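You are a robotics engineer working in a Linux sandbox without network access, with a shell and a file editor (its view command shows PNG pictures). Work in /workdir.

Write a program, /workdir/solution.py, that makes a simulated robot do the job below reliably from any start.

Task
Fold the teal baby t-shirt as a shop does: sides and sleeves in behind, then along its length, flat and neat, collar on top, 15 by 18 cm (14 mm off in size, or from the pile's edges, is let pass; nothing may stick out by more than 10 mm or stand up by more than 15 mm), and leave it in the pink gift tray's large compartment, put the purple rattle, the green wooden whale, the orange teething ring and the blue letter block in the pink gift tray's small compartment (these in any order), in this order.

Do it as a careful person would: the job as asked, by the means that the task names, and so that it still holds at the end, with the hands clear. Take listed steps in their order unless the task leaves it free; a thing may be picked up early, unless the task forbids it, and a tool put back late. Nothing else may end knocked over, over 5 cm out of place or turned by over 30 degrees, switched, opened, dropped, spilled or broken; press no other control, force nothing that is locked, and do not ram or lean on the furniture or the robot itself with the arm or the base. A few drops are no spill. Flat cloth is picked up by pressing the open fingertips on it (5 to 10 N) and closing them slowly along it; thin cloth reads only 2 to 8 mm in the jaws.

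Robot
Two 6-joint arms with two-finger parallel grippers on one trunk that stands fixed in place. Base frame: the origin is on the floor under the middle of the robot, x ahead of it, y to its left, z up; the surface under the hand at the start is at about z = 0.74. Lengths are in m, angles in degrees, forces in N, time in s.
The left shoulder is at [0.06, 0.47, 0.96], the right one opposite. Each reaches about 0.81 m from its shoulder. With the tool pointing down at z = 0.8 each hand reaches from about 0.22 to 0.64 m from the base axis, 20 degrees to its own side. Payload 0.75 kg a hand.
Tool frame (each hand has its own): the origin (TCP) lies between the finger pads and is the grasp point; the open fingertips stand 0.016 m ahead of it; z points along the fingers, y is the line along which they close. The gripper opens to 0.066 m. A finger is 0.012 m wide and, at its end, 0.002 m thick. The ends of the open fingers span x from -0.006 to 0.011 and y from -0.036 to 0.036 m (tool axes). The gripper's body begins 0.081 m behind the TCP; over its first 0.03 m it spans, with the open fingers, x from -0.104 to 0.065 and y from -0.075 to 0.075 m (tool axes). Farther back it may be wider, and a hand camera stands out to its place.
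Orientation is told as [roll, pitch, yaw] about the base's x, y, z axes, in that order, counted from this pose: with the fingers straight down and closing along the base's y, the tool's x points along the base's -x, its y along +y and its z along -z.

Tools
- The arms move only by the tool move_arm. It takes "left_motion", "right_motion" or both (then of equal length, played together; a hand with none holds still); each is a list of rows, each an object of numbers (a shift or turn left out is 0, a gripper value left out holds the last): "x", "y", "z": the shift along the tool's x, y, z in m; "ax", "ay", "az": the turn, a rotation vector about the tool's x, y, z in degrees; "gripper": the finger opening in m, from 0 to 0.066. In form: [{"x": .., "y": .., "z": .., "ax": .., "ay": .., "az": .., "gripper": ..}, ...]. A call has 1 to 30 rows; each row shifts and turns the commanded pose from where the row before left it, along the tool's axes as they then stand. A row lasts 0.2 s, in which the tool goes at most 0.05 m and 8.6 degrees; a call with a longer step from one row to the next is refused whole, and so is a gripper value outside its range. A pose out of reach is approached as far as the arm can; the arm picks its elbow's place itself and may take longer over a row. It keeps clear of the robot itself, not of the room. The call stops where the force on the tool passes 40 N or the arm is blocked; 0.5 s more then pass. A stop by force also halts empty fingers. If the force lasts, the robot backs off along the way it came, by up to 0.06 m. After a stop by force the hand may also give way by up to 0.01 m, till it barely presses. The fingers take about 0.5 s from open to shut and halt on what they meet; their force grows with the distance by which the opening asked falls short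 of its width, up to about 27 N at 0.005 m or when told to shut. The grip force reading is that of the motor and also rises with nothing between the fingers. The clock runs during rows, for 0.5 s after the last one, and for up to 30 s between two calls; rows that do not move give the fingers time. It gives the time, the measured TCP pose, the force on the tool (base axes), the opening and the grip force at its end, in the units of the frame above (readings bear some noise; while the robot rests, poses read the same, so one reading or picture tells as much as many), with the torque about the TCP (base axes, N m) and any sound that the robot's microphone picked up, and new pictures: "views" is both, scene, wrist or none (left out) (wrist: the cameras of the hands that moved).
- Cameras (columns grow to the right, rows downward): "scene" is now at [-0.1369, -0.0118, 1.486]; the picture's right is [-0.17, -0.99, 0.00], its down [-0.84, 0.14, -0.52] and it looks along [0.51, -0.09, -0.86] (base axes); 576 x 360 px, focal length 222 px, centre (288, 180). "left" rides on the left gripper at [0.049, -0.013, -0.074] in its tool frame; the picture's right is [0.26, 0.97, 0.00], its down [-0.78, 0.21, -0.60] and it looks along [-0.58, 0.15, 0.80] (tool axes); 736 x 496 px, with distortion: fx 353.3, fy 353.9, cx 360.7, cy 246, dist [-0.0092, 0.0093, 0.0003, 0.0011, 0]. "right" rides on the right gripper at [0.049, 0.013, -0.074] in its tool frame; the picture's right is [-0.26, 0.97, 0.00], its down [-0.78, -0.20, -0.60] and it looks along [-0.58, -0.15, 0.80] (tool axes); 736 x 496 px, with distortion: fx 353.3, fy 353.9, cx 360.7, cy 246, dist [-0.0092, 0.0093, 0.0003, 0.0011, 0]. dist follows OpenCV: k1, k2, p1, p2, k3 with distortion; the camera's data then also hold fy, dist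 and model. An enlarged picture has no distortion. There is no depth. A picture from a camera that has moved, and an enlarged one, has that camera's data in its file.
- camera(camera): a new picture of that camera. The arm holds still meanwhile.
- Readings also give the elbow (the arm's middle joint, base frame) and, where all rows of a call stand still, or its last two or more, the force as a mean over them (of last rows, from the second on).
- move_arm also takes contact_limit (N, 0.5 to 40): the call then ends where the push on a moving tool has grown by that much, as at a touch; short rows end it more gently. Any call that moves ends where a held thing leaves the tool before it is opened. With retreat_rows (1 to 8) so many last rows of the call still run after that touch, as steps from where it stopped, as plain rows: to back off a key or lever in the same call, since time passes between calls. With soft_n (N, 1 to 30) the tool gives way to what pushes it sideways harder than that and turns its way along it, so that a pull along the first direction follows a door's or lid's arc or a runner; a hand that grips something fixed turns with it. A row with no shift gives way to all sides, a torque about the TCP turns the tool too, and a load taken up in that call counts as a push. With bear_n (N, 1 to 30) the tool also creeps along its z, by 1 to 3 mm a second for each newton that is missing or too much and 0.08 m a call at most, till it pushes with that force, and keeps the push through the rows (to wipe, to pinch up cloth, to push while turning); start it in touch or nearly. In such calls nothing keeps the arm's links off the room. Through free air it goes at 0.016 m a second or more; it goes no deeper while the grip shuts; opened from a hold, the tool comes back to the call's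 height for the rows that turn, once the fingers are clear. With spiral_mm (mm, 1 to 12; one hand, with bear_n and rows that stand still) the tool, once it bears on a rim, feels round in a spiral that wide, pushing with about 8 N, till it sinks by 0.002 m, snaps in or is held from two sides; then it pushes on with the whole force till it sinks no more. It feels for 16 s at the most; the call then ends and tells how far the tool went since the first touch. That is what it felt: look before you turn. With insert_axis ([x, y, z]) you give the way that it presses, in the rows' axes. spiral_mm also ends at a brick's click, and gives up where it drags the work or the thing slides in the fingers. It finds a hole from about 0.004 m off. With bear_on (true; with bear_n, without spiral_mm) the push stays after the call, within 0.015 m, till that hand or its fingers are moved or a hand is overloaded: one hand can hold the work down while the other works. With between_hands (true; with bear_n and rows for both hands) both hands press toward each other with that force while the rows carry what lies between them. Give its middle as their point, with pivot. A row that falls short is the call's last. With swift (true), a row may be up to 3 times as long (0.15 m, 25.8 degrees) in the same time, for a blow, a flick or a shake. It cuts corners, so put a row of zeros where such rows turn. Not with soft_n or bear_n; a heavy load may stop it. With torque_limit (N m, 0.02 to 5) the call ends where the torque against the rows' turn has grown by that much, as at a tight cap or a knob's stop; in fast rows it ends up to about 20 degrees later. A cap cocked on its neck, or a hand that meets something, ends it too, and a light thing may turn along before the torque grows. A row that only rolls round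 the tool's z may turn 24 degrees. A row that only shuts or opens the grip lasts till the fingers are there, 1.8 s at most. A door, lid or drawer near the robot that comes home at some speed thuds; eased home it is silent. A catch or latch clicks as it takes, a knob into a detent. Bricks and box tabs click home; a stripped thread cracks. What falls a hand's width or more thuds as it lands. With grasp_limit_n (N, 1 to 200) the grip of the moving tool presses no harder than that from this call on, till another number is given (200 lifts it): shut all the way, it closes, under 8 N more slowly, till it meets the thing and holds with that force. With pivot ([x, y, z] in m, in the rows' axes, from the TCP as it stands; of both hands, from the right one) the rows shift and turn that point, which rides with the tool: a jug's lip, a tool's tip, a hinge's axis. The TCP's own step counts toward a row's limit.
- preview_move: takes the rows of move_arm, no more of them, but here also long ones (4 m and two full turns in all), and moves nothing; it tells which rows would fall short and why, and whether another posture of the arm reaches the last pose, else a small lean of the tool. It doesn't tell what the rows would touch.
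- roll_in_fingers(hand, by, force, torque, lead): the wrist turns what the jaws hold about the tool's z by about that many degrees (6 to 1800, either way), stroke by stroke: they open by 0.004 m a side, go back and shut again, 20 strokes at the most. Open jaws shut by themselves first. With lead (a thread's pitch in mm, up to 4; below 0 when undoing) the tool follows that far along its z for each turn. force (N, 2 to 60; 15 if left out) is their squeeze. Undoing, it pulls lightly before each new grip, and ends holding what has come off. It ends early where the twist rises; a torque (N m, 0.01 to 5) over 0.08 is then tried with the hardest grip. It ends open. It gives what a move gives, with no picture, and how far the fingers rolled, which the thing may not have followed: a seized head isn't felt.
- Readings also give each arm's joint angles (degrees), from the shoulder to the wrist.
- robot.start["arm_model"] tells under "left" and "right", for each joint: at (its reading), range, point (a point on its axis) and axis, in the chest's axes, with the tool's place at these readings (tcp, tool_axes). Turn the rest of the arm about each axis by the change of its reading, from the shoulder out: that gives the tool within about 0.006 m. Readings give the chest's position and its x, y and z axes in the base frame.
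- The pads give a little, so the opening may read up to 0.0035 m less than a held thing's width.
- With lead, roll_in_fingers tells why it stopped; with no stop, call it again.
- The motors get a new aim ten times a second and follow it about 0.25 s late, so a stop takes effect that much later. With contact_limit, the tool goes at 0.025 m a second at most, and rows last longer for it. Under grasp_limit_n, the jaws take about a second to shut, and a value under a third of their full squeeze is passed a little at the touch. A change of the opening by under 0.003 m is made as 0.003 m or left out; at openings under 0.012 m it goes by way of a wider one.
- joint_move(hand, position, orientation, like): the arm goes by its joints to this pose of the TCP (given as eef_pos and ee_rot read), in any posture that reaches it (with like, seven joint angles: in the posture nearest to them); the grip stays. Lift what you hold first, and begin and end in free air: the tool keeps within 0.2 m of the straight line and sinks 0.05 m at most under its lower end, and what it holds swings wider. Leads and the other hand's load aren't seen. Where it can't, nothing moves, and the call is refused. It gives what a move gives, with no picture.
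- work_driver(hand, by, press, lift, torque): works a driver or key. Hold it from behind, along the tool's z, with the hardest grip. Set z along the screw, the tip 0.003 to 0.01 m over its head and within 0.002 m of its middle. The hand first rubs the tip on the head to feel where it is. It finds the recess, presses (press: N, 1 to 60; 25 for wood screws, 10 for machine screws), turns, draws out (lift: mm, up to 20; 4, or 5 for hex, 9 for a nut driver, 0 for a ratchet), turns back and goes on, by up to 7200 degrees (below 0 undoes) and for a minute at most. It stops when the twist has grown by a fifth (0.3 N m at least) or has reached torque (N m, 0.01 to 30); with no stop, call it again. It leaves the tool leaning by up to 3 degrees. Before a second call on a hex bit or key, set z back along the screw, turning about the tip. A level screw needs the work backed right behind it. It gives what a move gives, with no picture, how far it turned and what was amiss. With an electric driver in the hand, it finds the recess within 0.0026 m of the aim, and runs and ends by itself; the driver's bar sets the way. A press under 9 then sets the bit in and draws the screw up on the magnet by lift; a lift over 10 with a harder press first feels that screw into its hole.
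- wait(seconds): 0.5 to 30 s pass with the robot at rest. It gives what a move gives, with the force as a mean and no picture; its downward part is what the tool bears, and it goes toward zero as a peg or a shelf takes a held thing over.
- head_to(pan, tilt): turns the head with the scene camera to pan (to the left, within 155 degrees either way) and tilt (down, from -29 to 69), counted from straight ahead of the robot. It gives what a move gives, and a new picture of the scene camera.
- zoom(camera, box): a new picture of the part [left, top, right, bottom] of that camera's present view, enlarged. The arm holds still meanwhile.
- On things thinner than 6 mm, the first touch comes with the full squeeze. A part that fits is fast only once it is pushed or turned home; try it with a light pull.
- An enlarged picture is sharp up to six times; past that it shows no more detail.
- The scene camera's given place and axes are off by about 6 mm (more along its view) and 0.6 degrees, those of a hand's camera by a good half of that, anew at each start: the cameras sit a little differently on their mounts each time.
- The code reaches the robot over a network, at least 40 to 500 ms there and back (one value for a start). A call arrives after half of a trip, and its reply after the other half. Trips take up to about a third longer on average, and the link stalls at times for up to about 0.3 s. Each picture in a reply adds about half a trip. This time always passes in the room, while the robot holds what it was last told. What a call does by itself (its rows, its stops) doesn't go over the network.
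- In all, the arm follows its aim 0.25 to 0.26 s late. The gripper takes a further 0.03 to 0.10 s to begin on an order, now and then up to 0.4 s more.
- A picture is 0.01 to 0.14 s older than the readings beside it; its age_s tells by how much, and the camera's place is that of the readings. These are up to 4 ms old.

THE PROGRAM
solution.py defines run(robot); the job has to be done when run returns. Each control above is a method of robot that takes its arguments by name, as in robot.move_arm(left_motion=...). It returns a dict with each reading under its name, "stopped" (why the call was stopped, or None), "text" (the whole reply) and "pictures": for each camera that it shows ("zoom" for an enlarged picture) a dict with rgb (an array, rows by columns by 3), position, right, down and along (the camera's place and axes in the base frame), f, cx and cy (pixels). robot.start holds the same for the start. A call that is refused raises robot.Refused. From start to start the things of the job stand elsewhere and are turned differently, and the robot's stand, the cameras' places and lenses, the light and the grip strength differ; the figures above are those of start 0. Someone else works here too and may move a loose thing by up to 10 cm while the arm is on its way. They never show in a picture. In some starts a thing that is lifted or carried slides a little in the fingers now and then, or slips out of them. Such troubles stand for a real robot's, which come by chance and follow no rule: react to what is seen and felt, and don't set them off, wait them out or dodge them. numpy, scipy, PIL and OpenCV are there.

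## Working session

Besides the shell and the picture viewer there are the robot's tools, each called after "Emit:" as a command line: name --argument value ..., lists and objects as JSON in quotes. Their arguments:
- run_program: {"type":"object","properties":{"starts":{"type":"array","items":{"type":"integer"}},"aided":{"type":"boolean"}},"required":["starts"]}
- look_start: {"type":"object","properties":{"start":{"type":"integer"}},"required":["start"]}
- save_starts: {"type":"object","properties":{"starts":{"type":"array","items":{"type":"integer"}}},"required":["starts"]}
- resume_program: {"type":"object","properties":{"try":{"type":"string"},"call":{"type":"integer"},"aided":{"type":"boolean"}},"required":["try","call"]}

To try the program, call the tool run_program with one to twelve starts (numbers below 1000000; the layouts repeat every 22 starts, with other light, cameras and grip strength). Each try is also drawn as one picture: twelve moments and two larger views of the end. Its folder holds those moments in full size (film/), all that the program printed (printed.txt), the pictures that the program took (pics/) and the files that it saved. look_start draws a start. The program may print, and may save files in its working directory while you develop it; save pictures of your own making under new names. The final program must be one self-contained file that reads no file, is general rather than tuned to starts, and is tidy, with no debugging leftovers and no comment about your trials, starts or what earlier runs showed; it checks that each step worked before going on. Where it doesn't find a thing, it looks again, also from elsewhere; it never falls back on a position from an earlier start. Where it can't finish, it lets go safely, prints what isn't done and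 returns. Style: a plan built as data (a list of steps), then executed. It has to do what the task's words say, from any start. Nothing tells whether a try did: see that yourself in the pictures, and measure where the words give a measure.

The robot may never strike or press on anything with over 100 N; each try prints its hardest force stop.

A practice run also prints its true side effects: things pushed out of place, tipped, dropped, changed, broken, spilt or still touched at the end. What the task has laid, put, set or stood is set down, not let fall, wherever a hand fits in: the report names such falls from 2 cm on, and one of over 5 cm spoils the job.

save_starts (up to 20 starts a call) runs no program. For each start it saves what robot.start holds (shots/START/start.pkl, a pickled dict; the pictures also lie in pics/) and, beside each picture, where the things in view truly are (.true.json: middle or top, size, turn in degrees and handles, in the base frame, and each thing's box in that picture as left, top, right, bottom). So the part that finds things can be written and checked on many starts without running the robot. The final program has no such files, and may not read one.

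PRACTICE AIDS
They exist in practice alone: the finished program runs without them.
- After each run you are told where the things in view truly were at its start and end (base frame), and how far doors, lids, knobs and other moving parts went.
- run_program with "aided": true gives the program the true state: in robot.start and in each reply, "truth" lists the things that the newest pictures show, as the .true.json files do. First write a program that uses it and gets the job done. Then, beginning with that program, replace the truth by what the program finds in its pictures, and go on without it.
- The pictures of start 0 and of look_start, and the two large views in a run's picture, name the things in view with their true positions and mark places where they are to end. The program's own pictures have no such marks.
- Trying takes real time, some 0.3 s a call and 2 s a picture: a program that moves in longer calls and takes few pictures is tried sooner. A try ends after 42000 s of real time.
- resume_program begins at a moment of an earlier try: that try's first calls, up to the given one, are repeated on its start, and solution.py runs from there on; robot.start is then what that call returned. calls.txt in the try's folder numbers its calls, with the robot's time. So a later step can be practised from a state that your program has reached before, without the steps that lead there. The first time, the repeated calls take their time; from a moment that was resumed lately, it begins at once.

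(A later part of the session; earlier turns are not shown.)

```bash
cd /workdir && cat dev/x1.py && cat dev/core.py
```

```text
def square_up(job, half=0.066, low=0.011, uu=None):
    """Push the layers of the pack into line from both sides. Of each hand, one finger stays outside the wall."""
    rig, gap = job.rig, 0.04
    found = bulges(job)
    reach, u, middle = max(found.values())
    u, tray = np.clip(u if uu is None else uu, -0.075, 0.04), job.tray
    middle = middle + (found['left'][0] - found['right'][0]) / 4

    def poses(half, height, centre=0.0):
        return {hand: rig.arms[hand].level(tray.at(u, centre + SIDE[hand] * (half + gap / 2), height), tray.angle)
                for hand in HANDS}

    lower(rig, poses(0.082, 0.04), [0.04, 0.025], gap)
    rig.go(poses(0.082, 0.04), poses(0.091, 0.032), poses(0.091, low), step=0.006)
    rig.settle(HANDS, 0.002, (0, 0, 1), 2)
    for h in HANDS: rig.snap_hand('t0', h)
    rig.go(poses(half, low, middle), step=0.005)
    rig.settle(HANDS, 0.002, (1, 1, 0), 1)
    for h in HANDS: rig.snap_hand('t1', h)
    rig.snap('sq', tray.at(0, 0), 0.35); rig.shirt_truth(tray)
    rig.go(poses(0.084, low + 0.005), step=0.006)
    rig.go({hand: (tip + 0.01 * unit(bearing(tip - rig.arms[hand].shoulder)), axes) for hand, (tip, axes) in poses(0.084, 0.045).items()}, poses(0.084, 0.1), step=0.01)
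    withdraw(rig, HANDS)

def trial(job):
    square_up(job)
    square_up(job, 0.060)
    square_up(job, 0.054)
    bulges(job)
PLAN[7] = Step(PLAN[7].purpose, trial, lambda job: True)
import re
from dataclasses import dataclass, field
from itertools import product

import cv2
import numpy as np
from scipy.optimize import least_squares
from scipy.spatial.transform import Rotation
import time, os, pickle  #dbg

# ---------------------------------------------------------------- geometry

TABLE = 0.74                    # height of the table top
CLOTH = TABLE + 0.004           # height of the flat shirt's edge
UP = np.array([0.0, 0.0, 1.0])
DOWN = np.diag([-1.0, 1.0, -1.0])   # tool axes with the fingers straight down
HANDS = ("left", "right")
SIDE = {"left": 1, "right": -1}
OTHER = {"left": "right", "right": "left"}


class Failure(Exception):
    """A step could not be done."""


def vec(*values):
    return np.array(values, float)


def turn(rotvec):
    return Rotation.from_rotvec(rotvec).as_matrix()


def rotvec(matrix):
    return Rotation.from_matrix(matrix).as_rotvec()


def orient(heading, tilt=0.0, roll=0.0):
    """Tool axes: fingers down, leaning by tilt toward heading, closing across it."""
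    return Rotation.from_euler("ZYX", [heading, -tilt, roll], degrees=True).as_matrix() @ DOWN


def unit(degrees):
    return vec(np.cos(np.radians(degrees)), np.sin(np.radians(degrees)), 0.0)


def bearing(direction):
    return np.degrees(np.arctan2(direction[1], direction[0]))


def wrap(angle, period=360.0):
    return (angle + period / 2) % period - period / 2


class Frame:
    """A place on the table: u runs along the angle, v to its left."""

    def __init__(self, x, y, angle):
        self.origin, self.angle = vec(x, y, TABLE), angle
        self.u, self.v = unit(angle), unit(angle + 90)

    def at(self, u, v, height=0.0):
        return self.origin + u * self.u + v * self.v + height * UP

    def carry(self, points):
        """The base coordinates of points given as rows of u, v and, if they have one, height."""
        return self.origin + points @ np.stack([self.u, self.v, UP])[:points.shape[1]]

    def local(self, points):
        offset = np.asarray(points)[..., :2] - self.origin[:2]
        return np.stack([offset @ self.u[:2], offset @ self.v[:2]], -1)

    def toward(self, goal, share):
        return Frame(*(self.origin + share * (goal.origin - self.origin))[:2],
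                     self.angle + share * wrap(goal.angle - self.angle))

    def near(self, other, distance, angle):
        return np.linalg.norm(self.origin - other.origin) < distance and abs(wrap(self.angle - other.angle)) < angle
    def __repr__(self): return 'Frame(%.4f, %.4f, %.1f)' % (*self.origin[:2], self.angle)  #dbg


def outline_distance(points, polygon):
    """Signed distance of 2D points from a closed polygon."""
    edge = np.roll(polygon, -1, 0) - polygon
    offset = points[:, None] - polygon
    share = np.clip((offset * edge).sum(-1) / (edge * edge).sum(-1), 0, 1)
    offset = offset - share[..., None] * edge
    distance = np.hypot(offset[..., 0], offset[..., 1])
    rows, nearest = np.arange(len(points)), distance.argmin(1)
    edge, offset = edge[nearest], offset[rows, nearest]
    return distance[rows, nearest] * np.sign(edge[:, 0] * offset[:, 1] - edge[:, 1] * offset[:, 0])


# -------------------------------------------------------------- kinematics

UPPER_ARM, FOREARM, HAND = 0.3059, 0.3, 0.216   # HAND: wrist to fingertips
TIP = 0.016                                     # fingertips ahead of the TCP
TOOL_IN_WRIST = np.array([[0.0, 0, 1], [0, 1, 0], [-1, 0, 0]])
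STIFFNESS = vec(60, 265, 227, 14, 40, 14)       # of the joints, N m per radian
BODY = np.array([(0.065, 0, -0.097), (-0.104, 0, -0.097), (0, 0.085, -0.097), (0, -0.085, -0.097)])
ROBOT_FRONT, ROOM_LEFT = 0.177, 0.66            # the gripper's body stays between these


class Arm:
    """One arm. A pose is (middle of the fingertips, tool axes)."""

    def __init__(self, name, reply):
        self.name = name
        self.shoulder = vec(*reply["chest position"]) + vec(*reply["arm_model"][name]["point"][1])
        self.errors = np.zeros(12)          # joint zeros, camera shift, camera turn
        self.command = self.reading(reply)  # as the motors count it
        self.trim = np.zeros(3)             # added to every aim, against friction and sag
        self.aim = self.command
        self.exact = True                   # whether the command is known exactly
        self.shut = False                   # whether the jaws are told to shut

    def follow(self, command, reply, cut_short):
        """Keep track of a move: its last command or, if it was cut short, where the arm has got to."""
        self.command = self.reading(reply) if cut_short else command
        if cut_short:
            self.trim, self.exact = np.zeros(3), False
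        tip, axes = self.true(self.command)
        self.aim = tip - self.trim, axes

    def reading(self, reply):
        axes = Rotation.from_euler("xyz", reply[self.name + "_ee_rot"], degrees=True).as_matrix() @ DOWN
        return vec(*reply[self.name + "_eef_pos"]) + TIP * axes[:, 2], axes

    def joints(self, pose):
        wrist = pose[0] - HAND * pose[1][:, 2] - self.shoulder
        out, span = np.hypot(wrist[0], wrist[1]), np.linalg.norm(wrist)
        azimuth = np.arctan2(wrist[1], wrist[0])
        cosine = (UPPER_ARM ** 2 + span ** 2 - FOREARM ** 2) / (2 * UPPER_ARM * span)
        upper = np.arctan2(wrist[2], out) + np.arccos(np.clip(cosine, -1, 1))
        fore = np.arctan2(wrist[2] - UPPER_ARM * np.sin(upper), out - UPPER_ARM * np.cos(upper))
        base = Rotation.from_euler("ZY", [azimuth, -fore]).as_matrix()
        hand = Rotation.from_matrix(base.T @ pose[1] @ TOOL_IN_WRIST.T).as_euler("XYX")
        return vec(azimuth, upper, fore - upper, *hand)

    def pose(self, joints):
        azimuth, upper, fore = joints[0], joints[1], joints[1] + joints[2]
        axes = (Rotation.from_euler("ZY", [azimuth, -fore]) * Rotation.from_euler("XYX", joints[3:])).as_matrix()
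        axes = axes @ TOOL_IN_WRIST
        out = UPPER_ARM * np.cos(upper) + FOREARM * np.cos(fore)
        height = UPPER_ARM * np.sin(upper) + FOREARM * np.sin(fore)
        return self.shoulder + vec(out * np.cos(azimuth), out * np.sin(azimuth), height) + HAND * axes[:, 2], axes

    def true(self, read):
        return self.pose(self.joints(read) + self.errors[:6])

    def as_read(self, true):
        return self.pose(self.joints(true) - self.errors[:6])

    def pushing(self, pose, force):
        """The aim at which the soft joints keep the fingertips at the pose while they push with the force."""
        joints = self.joints(pose)
        levers = np.array([self.pose(joints + step)[0] - self.pose(joints)[0] for step in 1e-5 * np.eye(6)]) / 1e-5
        return self.pose(joints + levers @ force / STIFFNESS)

    def reaches(self, pose):
        if np.linalg.norm(pose[0] - HAND * pose[1][:, 2] - self.shoulder) > 0.583:
            return False
        joints = np.degrees(self.joints(pose))
        return joints[1] > 13.5 and abs(joints[5]) < 170

    def has_room(self, pose, margin=0.0):
        tip, axes = self.as_read(pose)
        body = tip + BODY @ axes.T
        return body[:, 0].min() > ROBOT_FRONT + margin and body[:, 1].max() < ROOM_LEFT

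    def leaned(self, tip, axes, toward=None, most=48, give=0.0):
        """The pose with the least further lean that is in reach: toward a heading if that will do, else outward.

        Where no lean will do, the tip may fall short by as much as give."""
        outward = bearing(tip - self.shoulder)
        headings = [outward] if toward is None else [toward, outward]
        for short, heading, lean in product(np.arange(0, give + 0.001, 0.003), headings, range(most + 1)):
            pose = tip - short * unit(outward), turn(np.radians(lean) * unit(heading - 90)) @ axes
            if self.reaches(pose):
                return pose
        raise Failure(f"the {self.name} hand does not reach its place")

    def level(self, tip, heading, most=48, give=0.0):
        """A pose in reach whose fingers close along the table, across the heading."""
        outward = abs(wrap(bearing(tip - self.shoulder) - heading)) < 90
        return self.leaned(tip, orient(heading), heading if outward else heading + 180, most, give)


# ----------------------------------------------------------------- cameras

class View:
    """A picture with its camera's corrected place and axes."""

    def __init__(self, picture, arm=None, reply=None):
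        self.rgb, self.arm = picture["rgb"], arm
        self.focal = vec(picture["f"], picture.get("fy", picture["f"]))
        self.centre = vec(picture["cx"], picture["cy"])
        self.dist = np.array(picture.get("dist", np.zeros(5)), float)
        left, _, right = np.linalg.svd(np.stack([picture["right"], picture["down"], picture["along"]], 1))
        self.given = vec(*picture["position"]), left @ right
        if arm:
            read = arm.reading(reply)
            self.joints = arm.joints(read)
            self.given = read[1].T @ (self.given[0] - read[0]), read[1].T @ self.given[1]
        self.place, self.axes = self.given

    def correct(self, errors):
        """Apply a mount's shift and turn, preceded for a hand camera by the joint zeros."""
        self.place, self.axes = self.given[0] + errors[-6:-3], turn(errors[-3:]) @ self.given[1]
        if self.arm:
            self.tool = self.arm.pose(self.joints + errors[:6])
            self.place, self.axes = self.tool[0] + self.tool[1] @ self.place, self.tool[1] @ self.axes
        return self

    def rays(self, pixels):
        flat = (np.atleast_2d(pixels) + 0.5 - self.centre) / self.focal
        if self.dist.any():
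            flat = cv2.undistortPoints(flat[:, None], np.eye(3), self.dist)[:, 0]
        return np.column_stack([flat, np.ones(len(flat))])

    def meet(self, rays, height):
        rays = rays @ self.axes.T
        return self.place + rays * ((height - self.place[2]) / np.minimum(rays[:, 2], -1e-3))[:, None]

    def points(self, pixels, height):
        return self.meet(self.rays(pixels), height)

    def pixels(self, points):
        local = (np.atleast_2d(points) - self.place) @ self.axes
        flat = local[:, :2] / np.maximum(local[:, 2:], 1e-3)
        radius2 = (flat ** 2).sum(1, keepdims=True)
        return flat * (1 + self.dist[0] * radius2 + self.dist[1] * radius2 ** 2) * self.focal + self.centre - 0.5

    def shares(self):
        """Red, green and blue shares of each pixel, and its brightness."""
        rgb = cv2.GaussianBlur(self.rgb, (0, 0), 0.8).astype(np.float32)
        total = rgb.sum(-1) + 1
        return rgb[..., 0] / total, rgb[..., 1] / total, rgb[..., 2] / total, total


def box(size):
    return np.ones((size, size), np.uint8)


def cloth_mask(view):
    red, green, blue, total = view.shares()
    mask = (green - red > 0.09) & (blue - red > 0.07) & (abs(green - blue) < 0.085) & (total > 80)
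    return cv2.morphologyEx(mask.astype(np.uint8), cv2.MORPH_OPEN, box(3))


def table_mask(view):
    red, green, blue, total = view.shares()
    mask = (red - blue > 0.05) & (green - blue > 0.05) & (abs(red - green) < 0.06) & (total > 170)
    return mask.astype(np.uint8)


def cloth_edge(view, ground=None, count=150, cloth=None):
    """Pixels (to a fraction) where the cloth borders on the ground, by default where the shirt does on the table."""
    cloth = cloth_mask(view) if cloth is None else cloth
    ground = table_mask(view) if ground is None else ground
    outlines = [c[:, 0] for c in cv2.findContours(cloth, cv2.RETR_EXTERNAL, cv2.CHAIN_APPROX_NONE)[0]
                if cv2.contourArea(c) > 300]
    if not outlines:
        return np.zeros((0, 2))
    col, row = np.concatenate(outlines).T
    beside = cv2.dilate(cv2.erode(ground, box(3)), box(11))
    foreign = cv2.dilate(cv2.erode(1 - (cloth | ground), box(5)), box(13))
    keep = (beside[row, col] > 0) & (foreign[row, col] == 0)
    keep &= (col > 4) & (row > 4) & (col < cloth.shape[1] - 5) & (row < cloth.shape[0] - 5)
    stride = max(1, keep.sum() // count)
    col, row = col[keep][::stride], row[keep][::stride]
    if not len(col):
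        return np.zeros((0, 2))
    soft = cv2.GaussianBlur(cloth.astype(np.float32), (0, 0), 2)
    normal = -np.stack([cv2.Sobel(soft, -1, 1, 0)[row, col], cv2.Sobel(soft, -1, 0, 1)[row, col]], -1)
    normal /= np.linalg.norm(normal, axis=1, keepdims=True) + 1e-9
    pixels, steps = np.column_stack([col, row]), np.arange(-3, 4.01, 0.25)
    across = (pixels[:, None] + steps[:, None] * normal[:, None]).astype(np.float32)
    red = cv2.GaussianBlur(view.rgb[..., 0].astype(np.float32), (0, 0), 0.8)
    rise = np.maximum(np.diff(cv2.remap(red, across[..., 0], across[..., 1], cv2.INTER_LINEAR), axis=1), 0) ** 2
    return pixels + normal * (rise @ (steps[1:] - 0.125) / (rise.sum(1) + 1e-9))[:, None]


# The flat shirt's outline: u from the hem to the collar, v to the side.
HALF_SHIRT = np.array([(0.0, 0.1356), (0.2055, 0.1358), (0.1911, 0.1729), (0.2666, 0.2208), (0.2955, 0.1717),
                       (0.3151, 0.1331), (0.3475, 0.0593), (0.3585, 0.0462), (0.3474, 0.0243)])
SHIRT = np.concatenate([HALF_SHIRT, [(0.3442, 0.0)], HALF_SHIRT[::-1] * [1, -1]])
SHIRT_MIDDLE = 0.183


def fit_outline(points, polygon, guess, within=0.004):
    """The frame in which the polygon fits the points, and the share of points that lie on it."""
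    state = vec(*guess.origin[:2], guess.angle)
    for scale in (0.01, within / 4):
        fit = least_squares(lambda s: outline_distance(Frame(*s).local(points), polygon) / scale, state,
                            x_scale=[0.01, 0.01, 3], loss="cauchy", max_nfev=30)
        state = fit.x
    return Frame(*state), np.mean(abs(fit.fun) < 4)


def fingertip_corners(views):
    """The outer corner of each open fingertip: (point in tool axes, pixel) pairs."""
    brightest = np.max([cv2.GaussianBlur(view.rgb, (0, 0), 0.7).max(-1) for view in views], 0).astype(np.float32)
    view, found = views[0], []
    for side in (1, -1):
        corner = vec(0.008, 0.033 * side, 0)
        col, row = np.round(view.pixels(view.tool[0] + view.tool[1] @ corner)[0]).astype(int)
        patch = cv2.resize(brightest[row - 40:row + 40, col - 40:col + 40], None, fx=4, fy=4)
        dark = patch < (np.percentile(patch, 4) + np.percentile(patch, 50)) / 2
        count, labels, stats, _ = cv2.connectedComponentsWithStats(dark.astype(np.uint8))
        if count > 1:
            rows, cols = np.nonzero(labels == 1 + stats[1:, 4].argmax())
            score = -rows - cols * side * (0.15 if side == SIDE[view.arm.name] else 1.0)
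            best = score > score.max() - 2
            found.append((corner, (vec(cols[best].mean(), rows[best].mean()) + 0.5) / 4 - 40.5 + (col, row)))
    return found


# ------------------------------------------------------------------- robot

OPEN = 0.066


def motion_row(before, after):
    """The row of move_arm that leads from a pose to (tip, axes, opening or None)."""
    shift = before[1].T @ (after[0] - TIP * after[1][:, 2] - before[0] + TIP * before[1][:, 2])
    spin = np.degrees(rotvec(before[1].T @ after[1]))
    row = {key: round(float(value), 6) for key, value in zip(("x", "y", "z", "ax", "ay", "az"), (*shift, *spin))}
    return row if after[2] is None else {**row, "gripper": float(after[2])}


class Rig:
    """The robot, moved and read in true base coordinates."""

    def __init__(self, robot):
        self.robot, self.reply = robot, robot.start
        self.arms = {hand: Arm(hand, robot.start) for hand in HANDS}
        self.scene_errors = np.zeros(6)
        self.scene = View(robot.start["pictures"]["scene"])
        self.trail = []     # the way that the hands have come since the jaws last moved
        self.t0 = time.time(); self.count = 0; self.trace = []; self.truth = robot.start.get('truth')  #dbg

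    def where(self, hand):
        return self.arms[hand].true(self.arms[hand].reading(self.reply))

    def force(self, hand):
        return vec(*self.reply.get(hand + "_mean force", self.reply[hand + "_contact_force"]))

    def opening(self, hand):
        return self.reply[hand + "_opening"]

    def holds(self, hand):
        return self.arms[hand].shut and self.opening(hand) > 0.0002

    def play(self, paths, may_stop=False, **options):
        """Run {hand: [(tip, axes, opening or None), ...]}, a row each. Returns why it stopped, if it may."""
        arms = {hand: self.arms[hand] for hand in paths}
        way = [{hand: pose[:2] for hand, pose in zip(paths, row)} for row in zip(*paths.values())]
        for hand, path in paths.items():
            if path[-1][2] is not None:
                arms[hand].shut, self.trail, way = path[-1][2] == 0, [], way[-1:]
        goals = [{hand: (*arms[hand].as_read((tip + arms[hand].trim, axes)), opening)
                  for hand, (tip, axes, opening) in zip(paths, row)} for row in zip(*paths.values())]
        shortfalls = 0
        while goals:
            rows = [{hand: arm.command for hand, arm in arms.items()}]
            for goal in goals:
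                parts = self.line(rows[-1], goal, 0.046, 8.4)
                rows += [{hand: (*pose[:2], goal[hand][2]) for hand, pose in zip(parts, row)}
                         for row in zip(*parts.values())]
            self.reply = self.robot.move_arm(**options, **{
                hand + "_motion": [motion_row(before[hand], after[hand]) for before, after in zip(rows, rows[1:31])]
                for hand in arms})
            short = dict(re.findall(r"(left|right) hand out of reach\D*(\d+)", self.reply["text"]))
            played = min(30, len(rows) - 1, *map(int, short.values()))
            for hand, arm in arms.items():
                arm.follow(rows[played][hand][:2], self.reply, self.reply["stopped"] or hand in short)
            self.log_move(paths)  #dbg
            if self.reply["stopped"]:
                if may_stop:
                    return self.reply["stopped"]
                raise Failure(self.reply["stopped"].split(";")[0])
            goals, shortfalls = rows[played + 1:], shortfalls + bool(short)
            if shortfalls > 3:
                raise Failure(f"the {' and '.join(short)} hand does not reach its place")
        self.trail += way
        return None

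    def can_reach(self, hand, pose):
        """Whether the robot itself finds the pose in reach and clear of its body, with a little to spare."""
        arm = self.arms[hand]
        row = motion_row(arm.command, (*arm.as_read((pose[0] - (0.004, 0, 0), pose[1])), None))
        return "short" not in self.robot.preview_move(**{hand + "_motion": [row]})["text"]

    def synchronise(self, hand):
        """After a move that ended early, give the arm its command afresh as an absolute pose."""
        arm = self.arms[hand]
        if not arm.exact:
            tip, axes = arm.command
            self.reply = self.robot.joint_move(
                hand=hand, position=(tip - TIP * axes[:, 2]).tolist(), like=self.reply[hand + "_joint angles"],
                orientation=Rotation.from_matrix(axes @ DOWN).as_euler("xyz", degrees=True).tolist())
            arm.exact = not self.reply["stopped"]
            self.log_move([hand])  #dbg

    def line(self, starts, goals, step=0.035, spin=7.5, opening=None):
        """Straight paths of equal length from starts to goals."""
        spins = {hand: rotvec(starts[hand][1].T @ goals[hand][1]) for hand in goals}
        rows = int(np.ceil(max(max(np.linalg.norm(goals[hand][0] - starts[hand][0]) / step,
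                                   np.degrees(np.linalg.norm(spins[hand])) / spin, 1) for hand in goals)))
        return {hand: [(starts[hand][0] + (goals[hand][0] - starts[hand][0]) * k / rows,
                        starts[hand][1] @ turn(spins[hand] * k / rows), opening) for k in range(1, rows + 1)]
                for hand in goals}

    def go(self, *stages, step=0.035, spin=7.5, opening=None, rest=0, **options):
        """Move through the stages, each {hand: pose}, in straight lines."""
        at = {hand: self.arms[hand].aim for stage in stages for hand in stage}
        paths = {hand: [] for hand in at}
        for stage in stages:
            for hand, path in self.line(at, {**at, **stage}, step, spin, opening).items():
                paths[hand] += path
            at.update(stage)
        return self.play({hand: path + path[-1:] * rest for hand, path in paths.items()}, **options)

    def shifted(self, hands, shift):
        return {hand: (self.arms[hand].aim[0] + shift, self.arms[hand].aim[1]) for hand in hands}

    def jaws(self, hands, openings, **options):
        return self.play({hand: [(*self.arms[hand].aim, opening) for opening in openings] for hand in hands},
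                         **options)

    def untrim(self, hands):
        for hand in hands:
            self.arms[hand].trim = np.zeros(3)

    def settle(self, hands, within=0.0015, weights=(1, 1, 1), tries=3):
        """Trim the commands until the fingertips stand at their aims."""
        for _ in range(tries):
            misses = {hand: (self.arms[hand].aim[0] - self.where(hand)[0]) * weights for hand in hands}
            misses = {hand: miss for hand, miss in misses.items() if np.linalg.norm(miss) > within}
            if not misses:
                return
            for hand, miss in misses.items():
                self.arms[hand].trim = np.clip(self.arms[hand].trim + miss, -0.015, 0.015)
            self.jaws(misses, [None])

    def turn_head(self, pan, tilt):
        self.reply = self.robot.head_to(pan=pan, tilt=tilt)
        self.scene = View(self.reply["pictures"]["scene"]).correct(self.scene_errors)

    def look(self, point, width):
        """An enlarged scene picture that spans about this width at the point."""
        rows, cols = self.scene.rgb.shape[:2]
        half = width / 2 * self.scene.focal[0] / ((point - self.scene.place) @ self.scene.axes[:, 2])
        half = np.clip(half, cols / 12, cols / 2) * vec(1, rows / cols)
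        middle = np.clip(self.scene.pixels(point)[0], half, vec(cols, rows) - half)
        reply = self.robot.zoom(camera="scene", box=[int(round(v)) for v in (*(middle - half), *(middle + half))])
        self.truth = reply.get('truth') or self.truth  #dbg
        return View(reply["pictures"]["zoom"]).correct(self.scene_errors)

    def look_with(self, hand):
        picture = self.robot.camera(camera=hand)["pictures"][hand]
        return View(picture, self.arms[hand], self.reply).correct(self.arms[hand].errors)

    def calibrate(self, scene_views, hand_views, shirt):
        """Find the arms' and cameras' errors that make all views agree on the flat shirt."""
        views = scene_views + hand_views["left"] + hand_views["right"]
        rays = [view.rays(pixels) if len(pixels) else np.zeros((0, 3))
                for view in views for pixels in [cloth_edge(view, count=70)]]
        corners = {hand: fingertip_corners(hand_views[hand]) for hand in HANDS}
        arm_spread = vec(0.012, 0.006, 0.008, 0.04, 0.025, 0.04, *[0.002] * 3, *[0.005] * 3)
        spread = np.concatenate([[0.004] * 3, [0.007] * 3, arm_spread, arm_spread])
        parts = {None: slice(3, 9), self.arms["left"]: slice(9, 21), self.arms["right"]: slice(21, 33)}

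        def misfit(state, scale):
            frame, terms = Frame(*state[:3]), [state[3:] / spread]
            for view, ray in zip(views, rays):
                view.correct(state[parts[view.arm]])
                error = outline_distance(frame.local(view.meet(ray, CLOTH)), SHIRT) / scale
                terms.append(0.4 * np.sign(error) * np.sqrt(np.log1p(error ** 2)))
            for hand in HANDS:
                view = hand_views[hand][0]
                for corner, pixel in corners[hand]:
                    error = (view.pixels(view.tool[0] + view.tool[1] @ corner)[0] - pixel) / 8000 / scale
                    terms.append(3 * np.arctan(error / 3))
            return np.concatenate(terms)

        state = np.concatenate([shirt.origin[:2], [shirt.angle], np.zeros(30)])
        for scale in (0.015, 0.004, 0.0012):
            state = least_squares(misfit, state, args=(scale,), x_scale=[0.01, 0.01, 1, *spread], max_nfev=8).x
        misfit(state, scale)
        shirt = Frame(*state[:3])
        agreement = [np.mean(abs(outline_distance(shirt.local(view.meet(ray, CLOTH)), SHIRT)) < 0.004)
                     for view, ray in zip(views, rays) if len(ray)]
        self.scene_errors = state[parts[None]]
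        self.scene.correct(self.scene_errors)
        for arm in self.arms.values():
            arm.errors, arm.trim = state[parts[arm]], np.zeros(3)
            arm.aim = arm.true(arm.command)
        self.note('calib', shirt, np.round(agreement, 2), [len(r) for r in rays], '\n ', np.round(state[3:9] * ([1000] * 3 + [57.3] * 3), 1), *[np.round(a.errors * ([57.3] * 6 + [1000] * 3 + [57.3] * 3), 1) for a in self.arms.values()])  #dbg
        return agreement
#dbg{
    def note(self, *a):
        with open('log.txt', 'a') as f: print('#', *a, file=f)
    def log_move(self, hs):
        import inspect
        names = [f.function for f in inspect.stack(0)[2:6] if f.function not in ('play', 'go', 'jaws', '<lambda>')]
        o = '%-9s w%.0f t%.1f' % (names[0][:9], time.time()-self.t0, self.reply['time'])
        for h in hs:
            a = self.arms[h]; p, R = self.where(h)
            o += ' | %s %s e%s r%s F%s o%.1f g%.0f' % (h[0], np.round(p*1000).astype(int), np.round((p-a.aim[0])*1000).astype(int), np.round(np.degrees(rotvec(R@a.aim[1].T))).astype(int), np.round(self.force(h)).astype(int), self.opening(h)*1000, self.reply[h+'_grasp_force'])
        extra = [l for l in self.reply['text'].split('\n') if not l.startswith(('left_', 'right_', 'time', 'chest', 'head', 'left joints', 'right joints'))]
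        with open('log.txt', 'a') as f: print(o, self.reply['stopped'] or '', *[e[:200] for e in extra if not self.reply['stopped']], file=f)
        with open('trace.pkl', 'ab') as f: pickle.dump((names[0], {k: v for k, v in self.reply.items() if k not in ('pictures', 'truth')}, {h: (a.command, a.aim, a.trim, a.errors) for h, a in self.arms.items()}, self.scene_errors), f)
    def keep(self, view, tag):
        self.count += 1; cv2.imwrite('d%03d_%s.jpg' % (self.count, tag), view.rgb[..., ::-1], [cv2.IMWRITE_JPEG_QUALITY, 95])
        with open('views.pkl', 'ab') as f: pickle.dump((self.count, tag, {k: (v.name if k == 'arm' and v else v) for k, v in view.__dict__.items() if k != 'rgb'}), f)
        return view
    def snap(self, tag, point, width=0.55): return self.keep(self.look(point, width), tag)
    def snap_hand(self, tag, hand): return self.keep(self.look_with(hand), tag + '_' + hand[0])
    def shirt_truth(self, frame):
        t = self.thing('shirt')
        if t: self.note('truth top %.3f' % t['top_z'], 'corners', *[np.round(frame.local(p) * 1000).astype(int) for p in t['corners']], 'own', *[np.round([*frame.local(p) * 1000, p[2] * 1000 - 740]).astype(int) for p in t['own_corners']], 'neck', np.round(frame.local(t['neck']) * 1000).astype(int))
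    def lean(self, R): return round(float(np.degrees(np.arccos(np.clip(-R[2, 2], -1, 1)))))
    def thing(self, name):
        for t in self.truth or []:
            if t['name'].endswith(name): return t
#dbg}


#dbg{
def start_no(): return int(os.getcwd().split('start')[-1].split('_')[0])
def run_no(): return int(os.path.basename(os.getcwd()).split('_')[0])
#dbg}
```

```bash
cd /workdir && sed -n 278,360p dev/job.py
```

```text
def bring_pack(job):
    """Slide the folded shirt close to the robot. Returns its length."""
    for _ in range(4):
        length = find_pack(job)
        if inside(job.tray.local(job.pack.at(length / 2, 0)), TRAY_OUTLINE)[0] > 0:
            raise Failure("the shirt lies on the tray, but not as it should")
        if job.pack.near(PACK_STATION, 0.012, 6):
            return length
        slide(job.rig, job.pack, PACK_STATION, {"left": (0.08, 0.012, 0.014, -45)})
        job.pack = PACK_STATION
    raise Failure("the folded shirt does not slide to its place")


# The way of the pack's folded end over the rim and down into the tray: u, height, share of the skew.
TO_THE_RIM = [(-0.13, 0.115, 0), (-0.06, 0.115, 0.25), (-0.015, 0.1, 0.5), (0.022, 0.074, 0.8)]
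DOWN_IN = [(0.048, 0.048, 1), (0.066, 0.031, 1)]
END_SKEW = -16


def lay_in(job):
    """Roll the pack over the tray's near wall by its folded end, so that it lies in the tray with the collar on top."""
    rig, length = job.rig, bring_pack(job)
    drag_tray(job, Frame(*job.pack.at(length + 0.112, 0)[:2], job.pack.angle), 0.008, 0.025)
    length, pack = find_pack(job), job.pack

    def confirm():
        if not follow_tray(job).near(Frame(*pack.at(length + 0.112, 0)[:2], pack.angle), 0.018, 8):
            raise Failure("the tray does not stand right behind the shirt")

    skew = pinch_near_end(job, pack, 0, 0.024, 0.011, FOLD_STANCES, confirm)
    rig.go(facing(rig, pack, 0.02, 0, 0.05, skew), facing(rig, pack, 0.07, 0, 0.11), step=0.012)
    for way in (TO_THE_RIM, DOWN_IN):
        check_hold(rig, HANDS)
        rig.snap('half' if way is TO_THE_RIM else 'rim', job.tray.at(-0.06, 0, 0.05), 0.45); rig.shirt_truth(job.tray)  #dbg
        tray = follow_tray(job)
        rig.go(*[facing(rig, tray, u, 0, height, END_SKEW * share) for u, height, share in way], step=0.012)
    rig.settle(HANDS, 0.003, (1, 1, 0), 1)
    rig.snap('in', tray.at(0, 0), 0.4); rig.shirt_truth(tray)  #dbg
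    u, height, _ = DOWN_IN[-1]
    rig.play({hand: [(*facing(rig, tray, u + 0.15 * opening, 0, height + 0.2 * opening, END_SKEW)[hand], opening)
                     for opening in (0.014, 0.024, 0.032, 0.032)] for hand in HANDS})
    rig.untrim(HANDS)
    rig.go(facing(rig, tray, u + 0.005, 0, 0.08, END_SKEW), facing(rig, tray, u - 0.01, 0, 0.13, END_SKEW), step=0.012)
    park(rig, HANDS)


def look_into_tray(job):
    tray = find_tray(job)
    view = job.rig.look(tray.at(0, 0), 0.35)
    job.rig.keep(view, 'done'); job.rig.shirt_truth(tray)  #dbg
    return measure_in_tray(view, tray)


def lies_in_tray(job):
    """Whether the shirt lies within the large compartment with its front, and so its collar, on top."""
    outline, print_middle = look_into_tray(job)
    job.rig.note('in tray', print_middle, np.round(outline.min(0), 3), np.round(outline.max(0), 3))  #dbg
    return print_middle is not None and outline[:, 0].min() > -0.1 and inside(outline, LARGE).min() > -0.03


def bulges(job):
    """For each hand's side of the shirt in the tray: how far it reaches from the middle and where (u, middle's v)."""
    outline, middle = look_into_tray(job)
    if middle is None:
        raise Failure("the front of the shirt is not to be seen")
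    u, v = outline[outline[:, 0] < middle[0] + 0.03].T
    reaches = {hand: SIDE[hand] * (v - middle[1]) for hand in HANDS}
    job.rig.note('bulges', np.round(middle * 1000), {hand: (round(reach.max() * 1000), round(u[reach > reach.max() - 0.003].mean() * 1000)) for hand, reach in reaches.items()})  #dbg
    return {hand: (reach.max(), u[reach > reach.max() - 0.003].mean(), middle[1]) for hand, reach in reaches.items()}


def tuck_in(job):
    """Where a lower layer shows beside the pack, sweep it under with one finger; the other stays outside the wall."""
    rig, gap = job.rig, 0.04
    for hand, (reach, u, middle) in bulges(job).items():
        if reach < 0.081:
            continue
        side, tray = SIDE[hand], job.tray

        def pose(v, height):
            tip = tray.at(np.clip(u, -0.075, 0.04), side * (v + gap / 2), height)
            return {hand: rig.arms[hand].level(tip, tray.angle)}
```

```bash
cd /workdir && cat dev/things.py dev/cloth.py
```

```text
# ------------------------------------------------------- the tray and toys

def prism(outline, top, bottom=0.0):
    return np.array([(u, v, z) for u, v in outline for z in (bottom, top)])


def rectangle(near, far, half_width):
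    return np.array([(near, -half_width), (far, -half_width), (far, half_width), (near, half_width)])


def balls(centres, radius):
    """Points on balls that rest on the ground."""
    sphere = [np.cos(rise) * unit(around) + np.sin(rise) * UP
              for around in range(0, 360, 30) for rise in np.radians([-60, -30, 0, 30, 60])]
    return np.concatenate([vec(u, v, radius) + radius * np.array(sphere) for u, v in centres])


@dataclass(eq=False)
class Thing:
    """A rigid thing. Its frame has the origin under the place to grip and u along its length."""
    name: str
    hues: tuple         # OpenCV hue: middle and half range
    saturation: tuple   # the least, for its colour and for pale parts
    shapes: list        # its corner points, for each way that it can lie
    period: float       # it can be gripped again after this turn
    width: float = 0    # between the jaws
    grip: float = 0     # height of the fingertips
    place: tuple = ()   # in the tray's frame


RIM, FLOOR = 0.05, 0.004
TRAY_OUTLINE = rectangle(-0.11, 0.226, 0.095)       # the origin is the middle of the large compartment
LARGE, SMALL = rectangle(-0.107, 0.107, 0.092), rectangle(0.109, 0.223, 0.092)
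WHALE = np.array([(0.023, 0.004), (0.018, 0.012), (0.009, 0.016), (-0.022, 0.016), (-0.032, 0.008), (-0.04, -0.013),
                  (-0.03, -0.016), (0.003, -0.016), (0.015, -0.012), (0.022, -0.005)])
TRAY = Thing("pink gift tray", (174, 12), (62, 62), [prism(TRAY_OUTLINE, RIM + FLOOR, FLOOR)], 180)
TOYS = [
    Thing("purple rattle", (139, 14), (80, 80), [balls([(-0.033, 0), (0.033, 0)], 0.0168)],
          period=180, width=0.015, grip=0.005, place=(0.166, -0.06)),
    Thing("green wooden whale", (61, 12), (105, 105), [prism(WHALE, 0.02), prism(WHALE * (1, -1), 0.02)],
          period=180, width=0.032, grip=0.005, place=(0.166, -0.014)),
    Thing("orange teething ring", (12, 4), (150, 150), [balls([0.018 * unit(a)[:2] for a in range(0, 360, 30)], 0.008)],
          period=15, width=0.052, grip=0.003, place=(0.143, 0.044)),
    Thing("blue letter block", (109, 8), (80, 30), [prism(rectangle(-0.018, 0.018, 0.018), 0.036)],
          period=90, width=0.036, grip=0.012, place=(0.197, 0.046)),
]


def inside(points, polygon):
    """How far 2D points lie inside a polygon; negative outside."""
    contour = np.asarray(polygon, np.float32)
    return np.array([cv2.pointPolygonTest(contour, (float(u), float(v)), True) for u, v in np.atleast_2d(points)])


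def colour_mask(view, thing):
    """Pixels of the thing's colour, with the paler ones of its hue right beside them."""
    hue, saturation, value = cv2.split(cv2.cvtColor(cv2.GaussianBlur(view.rgb, (0, 0), 0.7), cv2.COLOR_RGB2HSV))
    hued = abs(wrap(hue - float(thing.hues[0]), 180)) <= thing.hues[1]
    strong = (hued & (saturation > thing.saturation[0]) & (value > 55)).astype(np.uint8)
    return strong | (cv2.dilate(strong, box(9)) & hued & (saturation > thing.saturation[1]) & (value > 90))


def blob(view, thing):
    """The pixels of the largest patch of the thing's colour on the table, and of the patches close to it."""
    mask = cv2.morphologyEx(cv2.morphologyEx(colour_mask(view, thing), cv2.MORPH_CLOSE, box(3)), cv2.MORPH_OPEN, box(3))
    count, labels, stats, centres = cv2.connectedComponentsWithStats(mask)
    if count < 2:
        return None
    points = view.points(centres[1:], TABLE + 0.015)
    areas = stats[1:, 4] * ((points - view.place) @ view.axes[:, 2] / view.focal[0]) ** 2
    areas *= (points[:, 1] > -0.56) & (np.hypot(points[:, 0], points[:, 1]) < 1.05) & (stats[1:, 4] > 12)
    if areas.max() < 0.0002:
        return None
    close = np.linalg.norm(points - points[areas.argmax()], axis=1) < np.ptp(thing.shapes[0][:, 0])
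    return np.argwhere(np.isin(labels, 1 + np.flatnonzero(close & (areas > 0.05 * areas.max()))))[:, ::-1]


def hull(points):
    return points[cv2.convexHull(points.astype(np.float32), returnPoints=False)[:, 0]].astype(float)


def perimeter(polygon):
    return np.cumsum([0, *np.linalg.norm(np.roll(polygon, -1, 0) - polygon, axis=1)])


def unhidden(view, pixels):
    """Those of the pixels that border neither on the robot nor on the picture's edge."""
    hsv = cv2.cvtColor(cv2.GaussianBlur(view.rgb, (0, 0), 1.2), cv2.COLOR_RGB2HSV)
    robot = cv2.morphologyEx(((hsv[..., 2] < 85) & (hsv[..., 1] < 75)).astype(np.uint8), cv2.MORPH_OPEN, box(7))
    robot[[0, -1]], robot[:, [0, -1]] = 1, 1
    col, row = np.round(pixels).astype(int).T
    return pixels[cv2.dilate(robot, box(9))[row, col] == 0]


def locate(view, thing, floor=0.0):
    """The thing's frame and the share of its silhouette that the picture confirms, or (None, 0)."""
    pixels = blob(view, thing)
    if pixels is None:
        return None, 0
    seen = hull(pixels)
    marks = perimeter(seen)
    outline = unhidden(view, np.column_stack(
        [np.interp(np.linspace(0, marks[-1], 60, False), marks, [*side, side[0]]) for side in seen.T]))
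    if len(outline) < 12:
        return None, 0
    middle = view.points(pixels.mean(0), TABLE + floor + thing.shapes[0][:, 2].mean())[0]
    scale = 0.002 * view.focal[0] / ((middle - view.place) @ view.axes[:, 2])

    def silhouette(state, shape):
        return hull(view.pixels(Frame(*state).carry(shape) + floor * UP))

    def fit(shape, angle):
        guess = vec(*(middle - shape[:, 0].mean() * unit(angle))[:2], angle)
        return least_squares(lambda state: outline_distance(outline, silhouette(state, shape)) / scale, guess,
                             x_scale=[0.01, 0.01, 10], loss="soft_l1", max_nfev=15)

    turns = np.arange(0, 360 if len(thing.shapes) > 1 else thing.period, 45)
    best, shape = min(((fit(shape, angle), shape) for shape in thing.shapes for angle in turns),
                      key=lambda pair: pair[0].cost)
    whole = min(1, marks[-1] / perimeter(silhouette(best.x, shape))[-1])
    return Frame(*best.x[:2], wrap(best.x[2])), whole * np.sum(abs(best.fun) < 2) / 60


def end_for_end(tray):
    return Frame(*tray.at(2 * TRAY_OUTLINE[:, 0].mean(), 0)[:2], wrap(tray.angle + 180))


def locate_tray(view):
    """As locate, with the divider telling the tray's ends apart."""
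    tray, share = locate(view, TRAY)
    if tray is None:
        return None, 0
    pink = colour_mask(view, TRAY)

    def divider(frame):
        pixels = view.pixels([frame.at(0.108, v, 0.04) for v in np.linspace(-0.06, 0.06, 13)])
        col, row = np.clip(np.round(pixels), 0, vec(*pink.shape[::-1]) - 1).astype(int).T
        return pink[row, col].mean()

    return max(tray, end_for_end(tray), key=divider), share


# ------------------------------------------------------------- basic moves

def park(rig, hands, opening=None):
    rig.untrim(hands)
    rig.go({hand: (vec(0.3, 0.46 * SIDE[hand], 0.97), orient(0)) for hand in hands}, step=0.04, opening=opening)
    for hand in hands:
        rig.synchronise(hand)


def withdraw(rig, hands):
    """Lift the hands and park them, the one nearer to the robot first."""
    rig.untrim(hands)
    aims = {hand: rig.arms[hand].aim for hand in hands}
    rig.go({hand: rig.arms[hand].leaned(vec(*tip[:2], max(tip[2], TABLE + 0.11)), axes)
            for hand, (tip, axes) in aims.items()}, step=0.02)
    if len(hands) > 1:
        first = min(hands, key=lambda hand: aims[hand][0][0])
        rig.go(rig.shifted([first], vec(0, 0.14 * SIDE[first], 0.03)), step=0.04)
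    park(rig, hands)


def lower(rig, poses, heights, opening=None):
    """Bring the hands down over their poses in stages, trimming away what they miss."""
    def above(height):
        return {hand: rig.arms[hand].leaned(tip + height * UP, axes) if height > 0.05 else (tip + height * UP, axes)
                for hand, (tip, axes) in poses.items()}
    rig.go(above(0.085), above(heights[0]), opening=opening)
    for height in heights[1:]:
        for hand in poses:
            arm = rig.arms[hand]
            arm.trim = np.clip(arm.trim + 0.8 * (arm.aim[0] - rig.where(hand)[0]), -0.012, 0.012)
        rig.go(above(height), step=0.01)


def press(rig, poses, force):
    """Press the fingertips down: lightly first, then in full from the height at which they have come to rest."""
    def pushing(push):
        return {hand: rig.arms[hand].pushing(pose, -push * UP) for hand, pose in poses.items()}
    rig.go(poses, pushing(3), step=0.006, rest=1)
    poses = {hand: (tip + UP * np.clip(rig.where(hand)[0][2] - tip[2] - 0.001, -0.003, 0.006), axes)
             for hand, (tip, axes) in poses.items()}
    rig.go(pushing(force), step=0.006, rest=1)


def ease_off(rig, poses):
    """End a press: lift the hands a little from where they have come to stand."""
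    rig.untrim(poses)
    rig.go({hand: (rig.where(hand)[0] + 0.018 * UP, axes) for hand, (_, axes) in poses.items()}, step=0.01)


# ------------------------------------------------------------- cloth moves

def slide(rig, frame, goal, spots, force=8):
    """Press the open hands on the cloth at {hand: (u, v, height, heading)} and slide it from its frame to the goal."""
    def poses(at):
        return {hand: rig.arms[hand].level(at.at(*spot[:3]), at.angle + spot[3]) for hand, spot in spots.items()}
    start, end = poses(frame), poses(goal)
    lower(rig, start, [0.04, 0.022, 0.012], OPEN)
    press(rig, start, force)
    offsets = {hand: rig.where(hand)[0] - start[hand][0] for hand in spots}
    rig.go(*[{hand: rig.arms[hand].pushing((tip + offsets[hand] * UP, axes), -force * UP)
              for hand, (tip, axes) in poses(frame.toward(goal, k)).items()} for k in (1 / 3, 2 / 3, 1)],
           step=0.012, spin=3)
    misses = {hand: (end[hand][0] + offsets[hand] - rig.where(hand)[0]) * (1, 1, 0) for hand in spots}
    rig.go({hand: (rig.arms[hand].aim[0] + misses[hand], rig.arms[hand].aim[1]) for hand in spots}, step=0.012)
    ease_off(rig, end)
    withdraw(rig, list(spots))


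def pinch(rig, grasps, width, force, confirm):
    """Pinch up an edge with each hand, {hand: (point for the inner finger, outward direction, tool axes)}.

    Before the fingers touch, confirm() has a last look at the work."""
    poses = {hand: (point + out * width / 2, axes) for hand, (point, out, axes) in grasps.items()}
    lower(rig, poses, [0.036, 0.02, 0.009], width)
    confirm()
    press(rig, poses, force)
    for h in grasps: rig.snap_hand('press', h)  #dbg
    for _ in range(3):
        start = max(map(rig.opening, grasps))
        if not rig.jaws(grasps, [*np.arange(start - 0.005, 0.008, -0.005), 0.0, 0.0], may_stop=True):
            break
    ease_off(rig, poses)
    for h in grasps: rig.snap_hand('shut', h)  #dbg
    check_hold(rig, grasps)


def check_hold(rig, hands):
    for hand in hands:
        if not rig.holds(hand):
            raise Failure(f"the {hand} hand holds no cloth")


def rolled(axes, out, degrees):
    """The axes turned so that the finger on the outward side stands lower."""
    return turn(np.radians(degrees) * np.cross(UP, out)) @ axes


def carry_over(rig, ends, apexes, rows=18):
    """Take the pinched cloth along arches to the end poses. An apex of 1 makes a half circle."""
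    paths = {}
    for hand, (last, end_axes) in ends.items():
        first, axes = rig.arms[hand].aim
        rise, paths[hand] = apexes[hand] * np.linalg.norm(last - first) / 2, []
        for k in np.linspace(0, 1, rows + 1)[1:]:
            share = (1 - np.cos(np.pi * k)) / 2
            tip = first + (last - first) * share + UP * rise * np.sin(np.pi * k)
            paths[hand].append((*rig.arms[hand].leaned(tip, axes @ turn(rotvec(axes.T @ end_axes) * share)), None))
    rig.play(paths)
    check_hold(rig, ends)


# -------------------------------------------------------- seeing the shirt

def search(rig, point, width):
    """Scene pictures to look for a thing in: round the point, then all over the table, then with the head turned."""
    yield rig.look(point, width)
    yield rig.look(vec(0.45, 0.03, TABLE), 1.4)
    for pan in (20, -20):
        rig.turn_head(pan, HEAD_TILT)
        view = rig.look(vec(0.45, 0.016 * pan, TABLE), 1.0)
        rig.turn_head(0, HEAD_TILT)
        yield view


def cloth_middle(view):
    count, labels, stats, _ = cv2.connectedComponentsWithStats(cloth_mask(view))
    if count < 2:
        return None
    rows, cols = np.nonzero(labels == 1 + stats[1:, 4].argmax())
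    return view.points(vec(cols.mean(), rows.mean()), CLOTH)[0]


def folded_outline(folds):
    """The shirt's outline, cut along the folds {side: (slope, offset)}."""
    polygon = SHIRT
    for side, line in folds.items():
        beyond, cut = side * polygon[:, 1] - np.polyval(line, polygon[:, 0]), []
        for k, point in enumerate(polygon):
            if beyond[k] * beyond[k - 1] < 0:
                cut.append(point + (polygon[k - 1] - point) * beyond[k] / (beyond[k] - beyond[k - 1]))
            if beyond[k] <= 0:
                cut.append(point)
        polygon = np.array(cut)
    return polygon


def find_shirt(rig, folds):
    """The frame of the shirt, flat but for the folds, with its origin in the middle of the hem."""
    for view in search(rig, vec(0.46, 0.02, TABLE), 0.75):
        rig.keep(view, 'shirt')  #dbg
        middle, edge = cloth_middle(view), cloth_edge(view, count=250)
        if middle is None or len(edge) < 40:
            continue
        fits = [fit_outline(view.points(edge, CLOTH), folded_outline(folds),
                            Frame(*(middle - SHIRT_MIDDLE * unit(angle))[:2], angle), 0.008) for angle in (0, -25, 25)]
        shirt, share = max(fits, key=lambda fit: fit[1])
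        rig.note('shirt', shirt, round(share, 2))  #dbg
        if share > 0.6:
            return shirt
    raise Failure("the shirt is not to be seen lying flat")


def follow_shirt(rig, guess, folds, beyond=-1.0):
    """The frame of a shirt that lies close to the guess, from as much of its outline as shows beyond that u."""
    view = rig.look(guess.at(0.17, 0), 0.6)
    points = view.points(cloth_edge(view, count=400), CLOTH)
    points = points[guess.local(points)[:, 0] > beyond]
    shirt, share = fit_outline(points, folded_outline(folds), guess, 0.006) if len(points) > 20 else (guess, 1)
    rig.keep(view, 'follow'); rig.note('follow', shirt, round(share, 2), len(points), 'moved', np.round(guess.local(shirt.at(0.17, 0)) * 1000 - (170, 0)), round(shirt.angle - guess.angle, 1))  #dbg
    return shirt


def confirm_shirt(rig, shirt, folds):
    if np.linalg.norm(follow_shirt(rig, shirt, folds).at(0.17, 0) - shirt.at(0.17, 0)) > 0.01:
        raise Failure("the shirt has been moved")


def measure_fold(rig, guess, folds, side):
    """The shirt's frame as its other half shows it, and the line of the fold on this side (None if hidden)."""
    view = rig.look(guess.at(0.17, 0), 0.6)
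    rig.keep(view, 'fold')  #dbg
    points, shirt = view.points(cloth_edge(view, count=400), CLOTH), guess
    outline = folded_outline({other: line for other, line in folds.items() if other != side})
    for _ in range(2):
        half = points[side * shirt.local(points)[:, 1] < 0.02]
        if len(half) > 20:
            shirt, _ = fit_outline(half, outline, shirt, 0.006)
    u, v = shirt.local(points).T
    on_fold = (side * v > 0.04) & (u > 0.02) & (u < 0.31)
    seen = on_fold.sum() > 20 and np.ptp(u[on_fold]) > 0.15
    line = np.polyfit(u[on_fold], side * v[on_fold], 1) if seen else None
    rig.note('fold', side, shirt, len(points), None if line is None else (np.round(np.polyval(line, [0.03, 0.24]), 4), np.round([u[on_fold].min(), u[on_fold].max()], 2)))  #dbg
    return shirt, line


def measure_pack(view, guess, height):
    """The folded shirt's frame, with the origin in the middle of its near end, and its length."""
    points = view.points(cloth_edge(view, 1 - cloth_mask(view), 400), height)
    if len(points) < 40:
        raise Failure("the folded shirt is not to be seen")
    u, v = guess.local(points).T
    v = v - (v.min() + v.max()) / 2
    flanks = [(side * v > 0.04) & (u > u.min() + 0.025) & (u < u.max() - 0.035) for side in (1, -1)]
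    if min(flank.sum() for flank in flanks) < 5:
        raise Failure("the shirt does not lie as a pack")
    pack = Frame(*guess.origin[:2], guess.angle + np.degrees(np.mean([np.polyfit(u[k], v[k], 1)[0] for k in flanks])))
    u, v = pack.local(points).T
    middle = np.mean([np.median(v[flank]) for flank in flanks])
    near_end = u[(abs(v - middle) < 0.05) & (u < u.min() + 0.03)]
    if not len(near_end):
        raise Failure("the shirt does not lie as a pack")
    end = np.median(near_end)
    return Frame(*pack.at(end, middle)[:2], pack.angle), u.max() - end


def measure_in_tray(view, tray):
    """The outline of the shirt in the tray's frame and the middle (u, v) of the print on its front, if that is up."""
    cloth = cloth_mask(view)
    outlines = cv2.findContours(cv2.morphologyEx(cloth, cv2.MORPH_CLOSE, box(13)), cv2.RETR_EXTERNAL,
                                cv2.CHAIN_APPROX_NONE)[0]
    if not outlines:
        raise Failure("the shirt is not to be seen in the tray")
    pack = cv2.fillPoly(np.zeros_like(cloth), [max(outlines, key=cv2.contourArea)], 1)
    outline = tray.local(view.points(cloth_edge(view, 1 - pack, 600, pack), TABLE + 0.014))
    printed = cv2.erode(pack, box(13)) & (view.rgb[..., 0] > 2.2 * np.median(view.rgb[..., 0][cloth > 0]))
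    rows, cols = np.nonzero(cv2.morphologyEx(printed & (view.shares()[0] > 0.3), cv2.MORPH_OPEN, box(9)))
    if len(rows) < 500:
        return outline, None
    points = tray.local(view.points(np.column_stack([cols, rows]), TABLE + 0.03))
    return outline, (points.min(0) + points.max(0)) / 2
```

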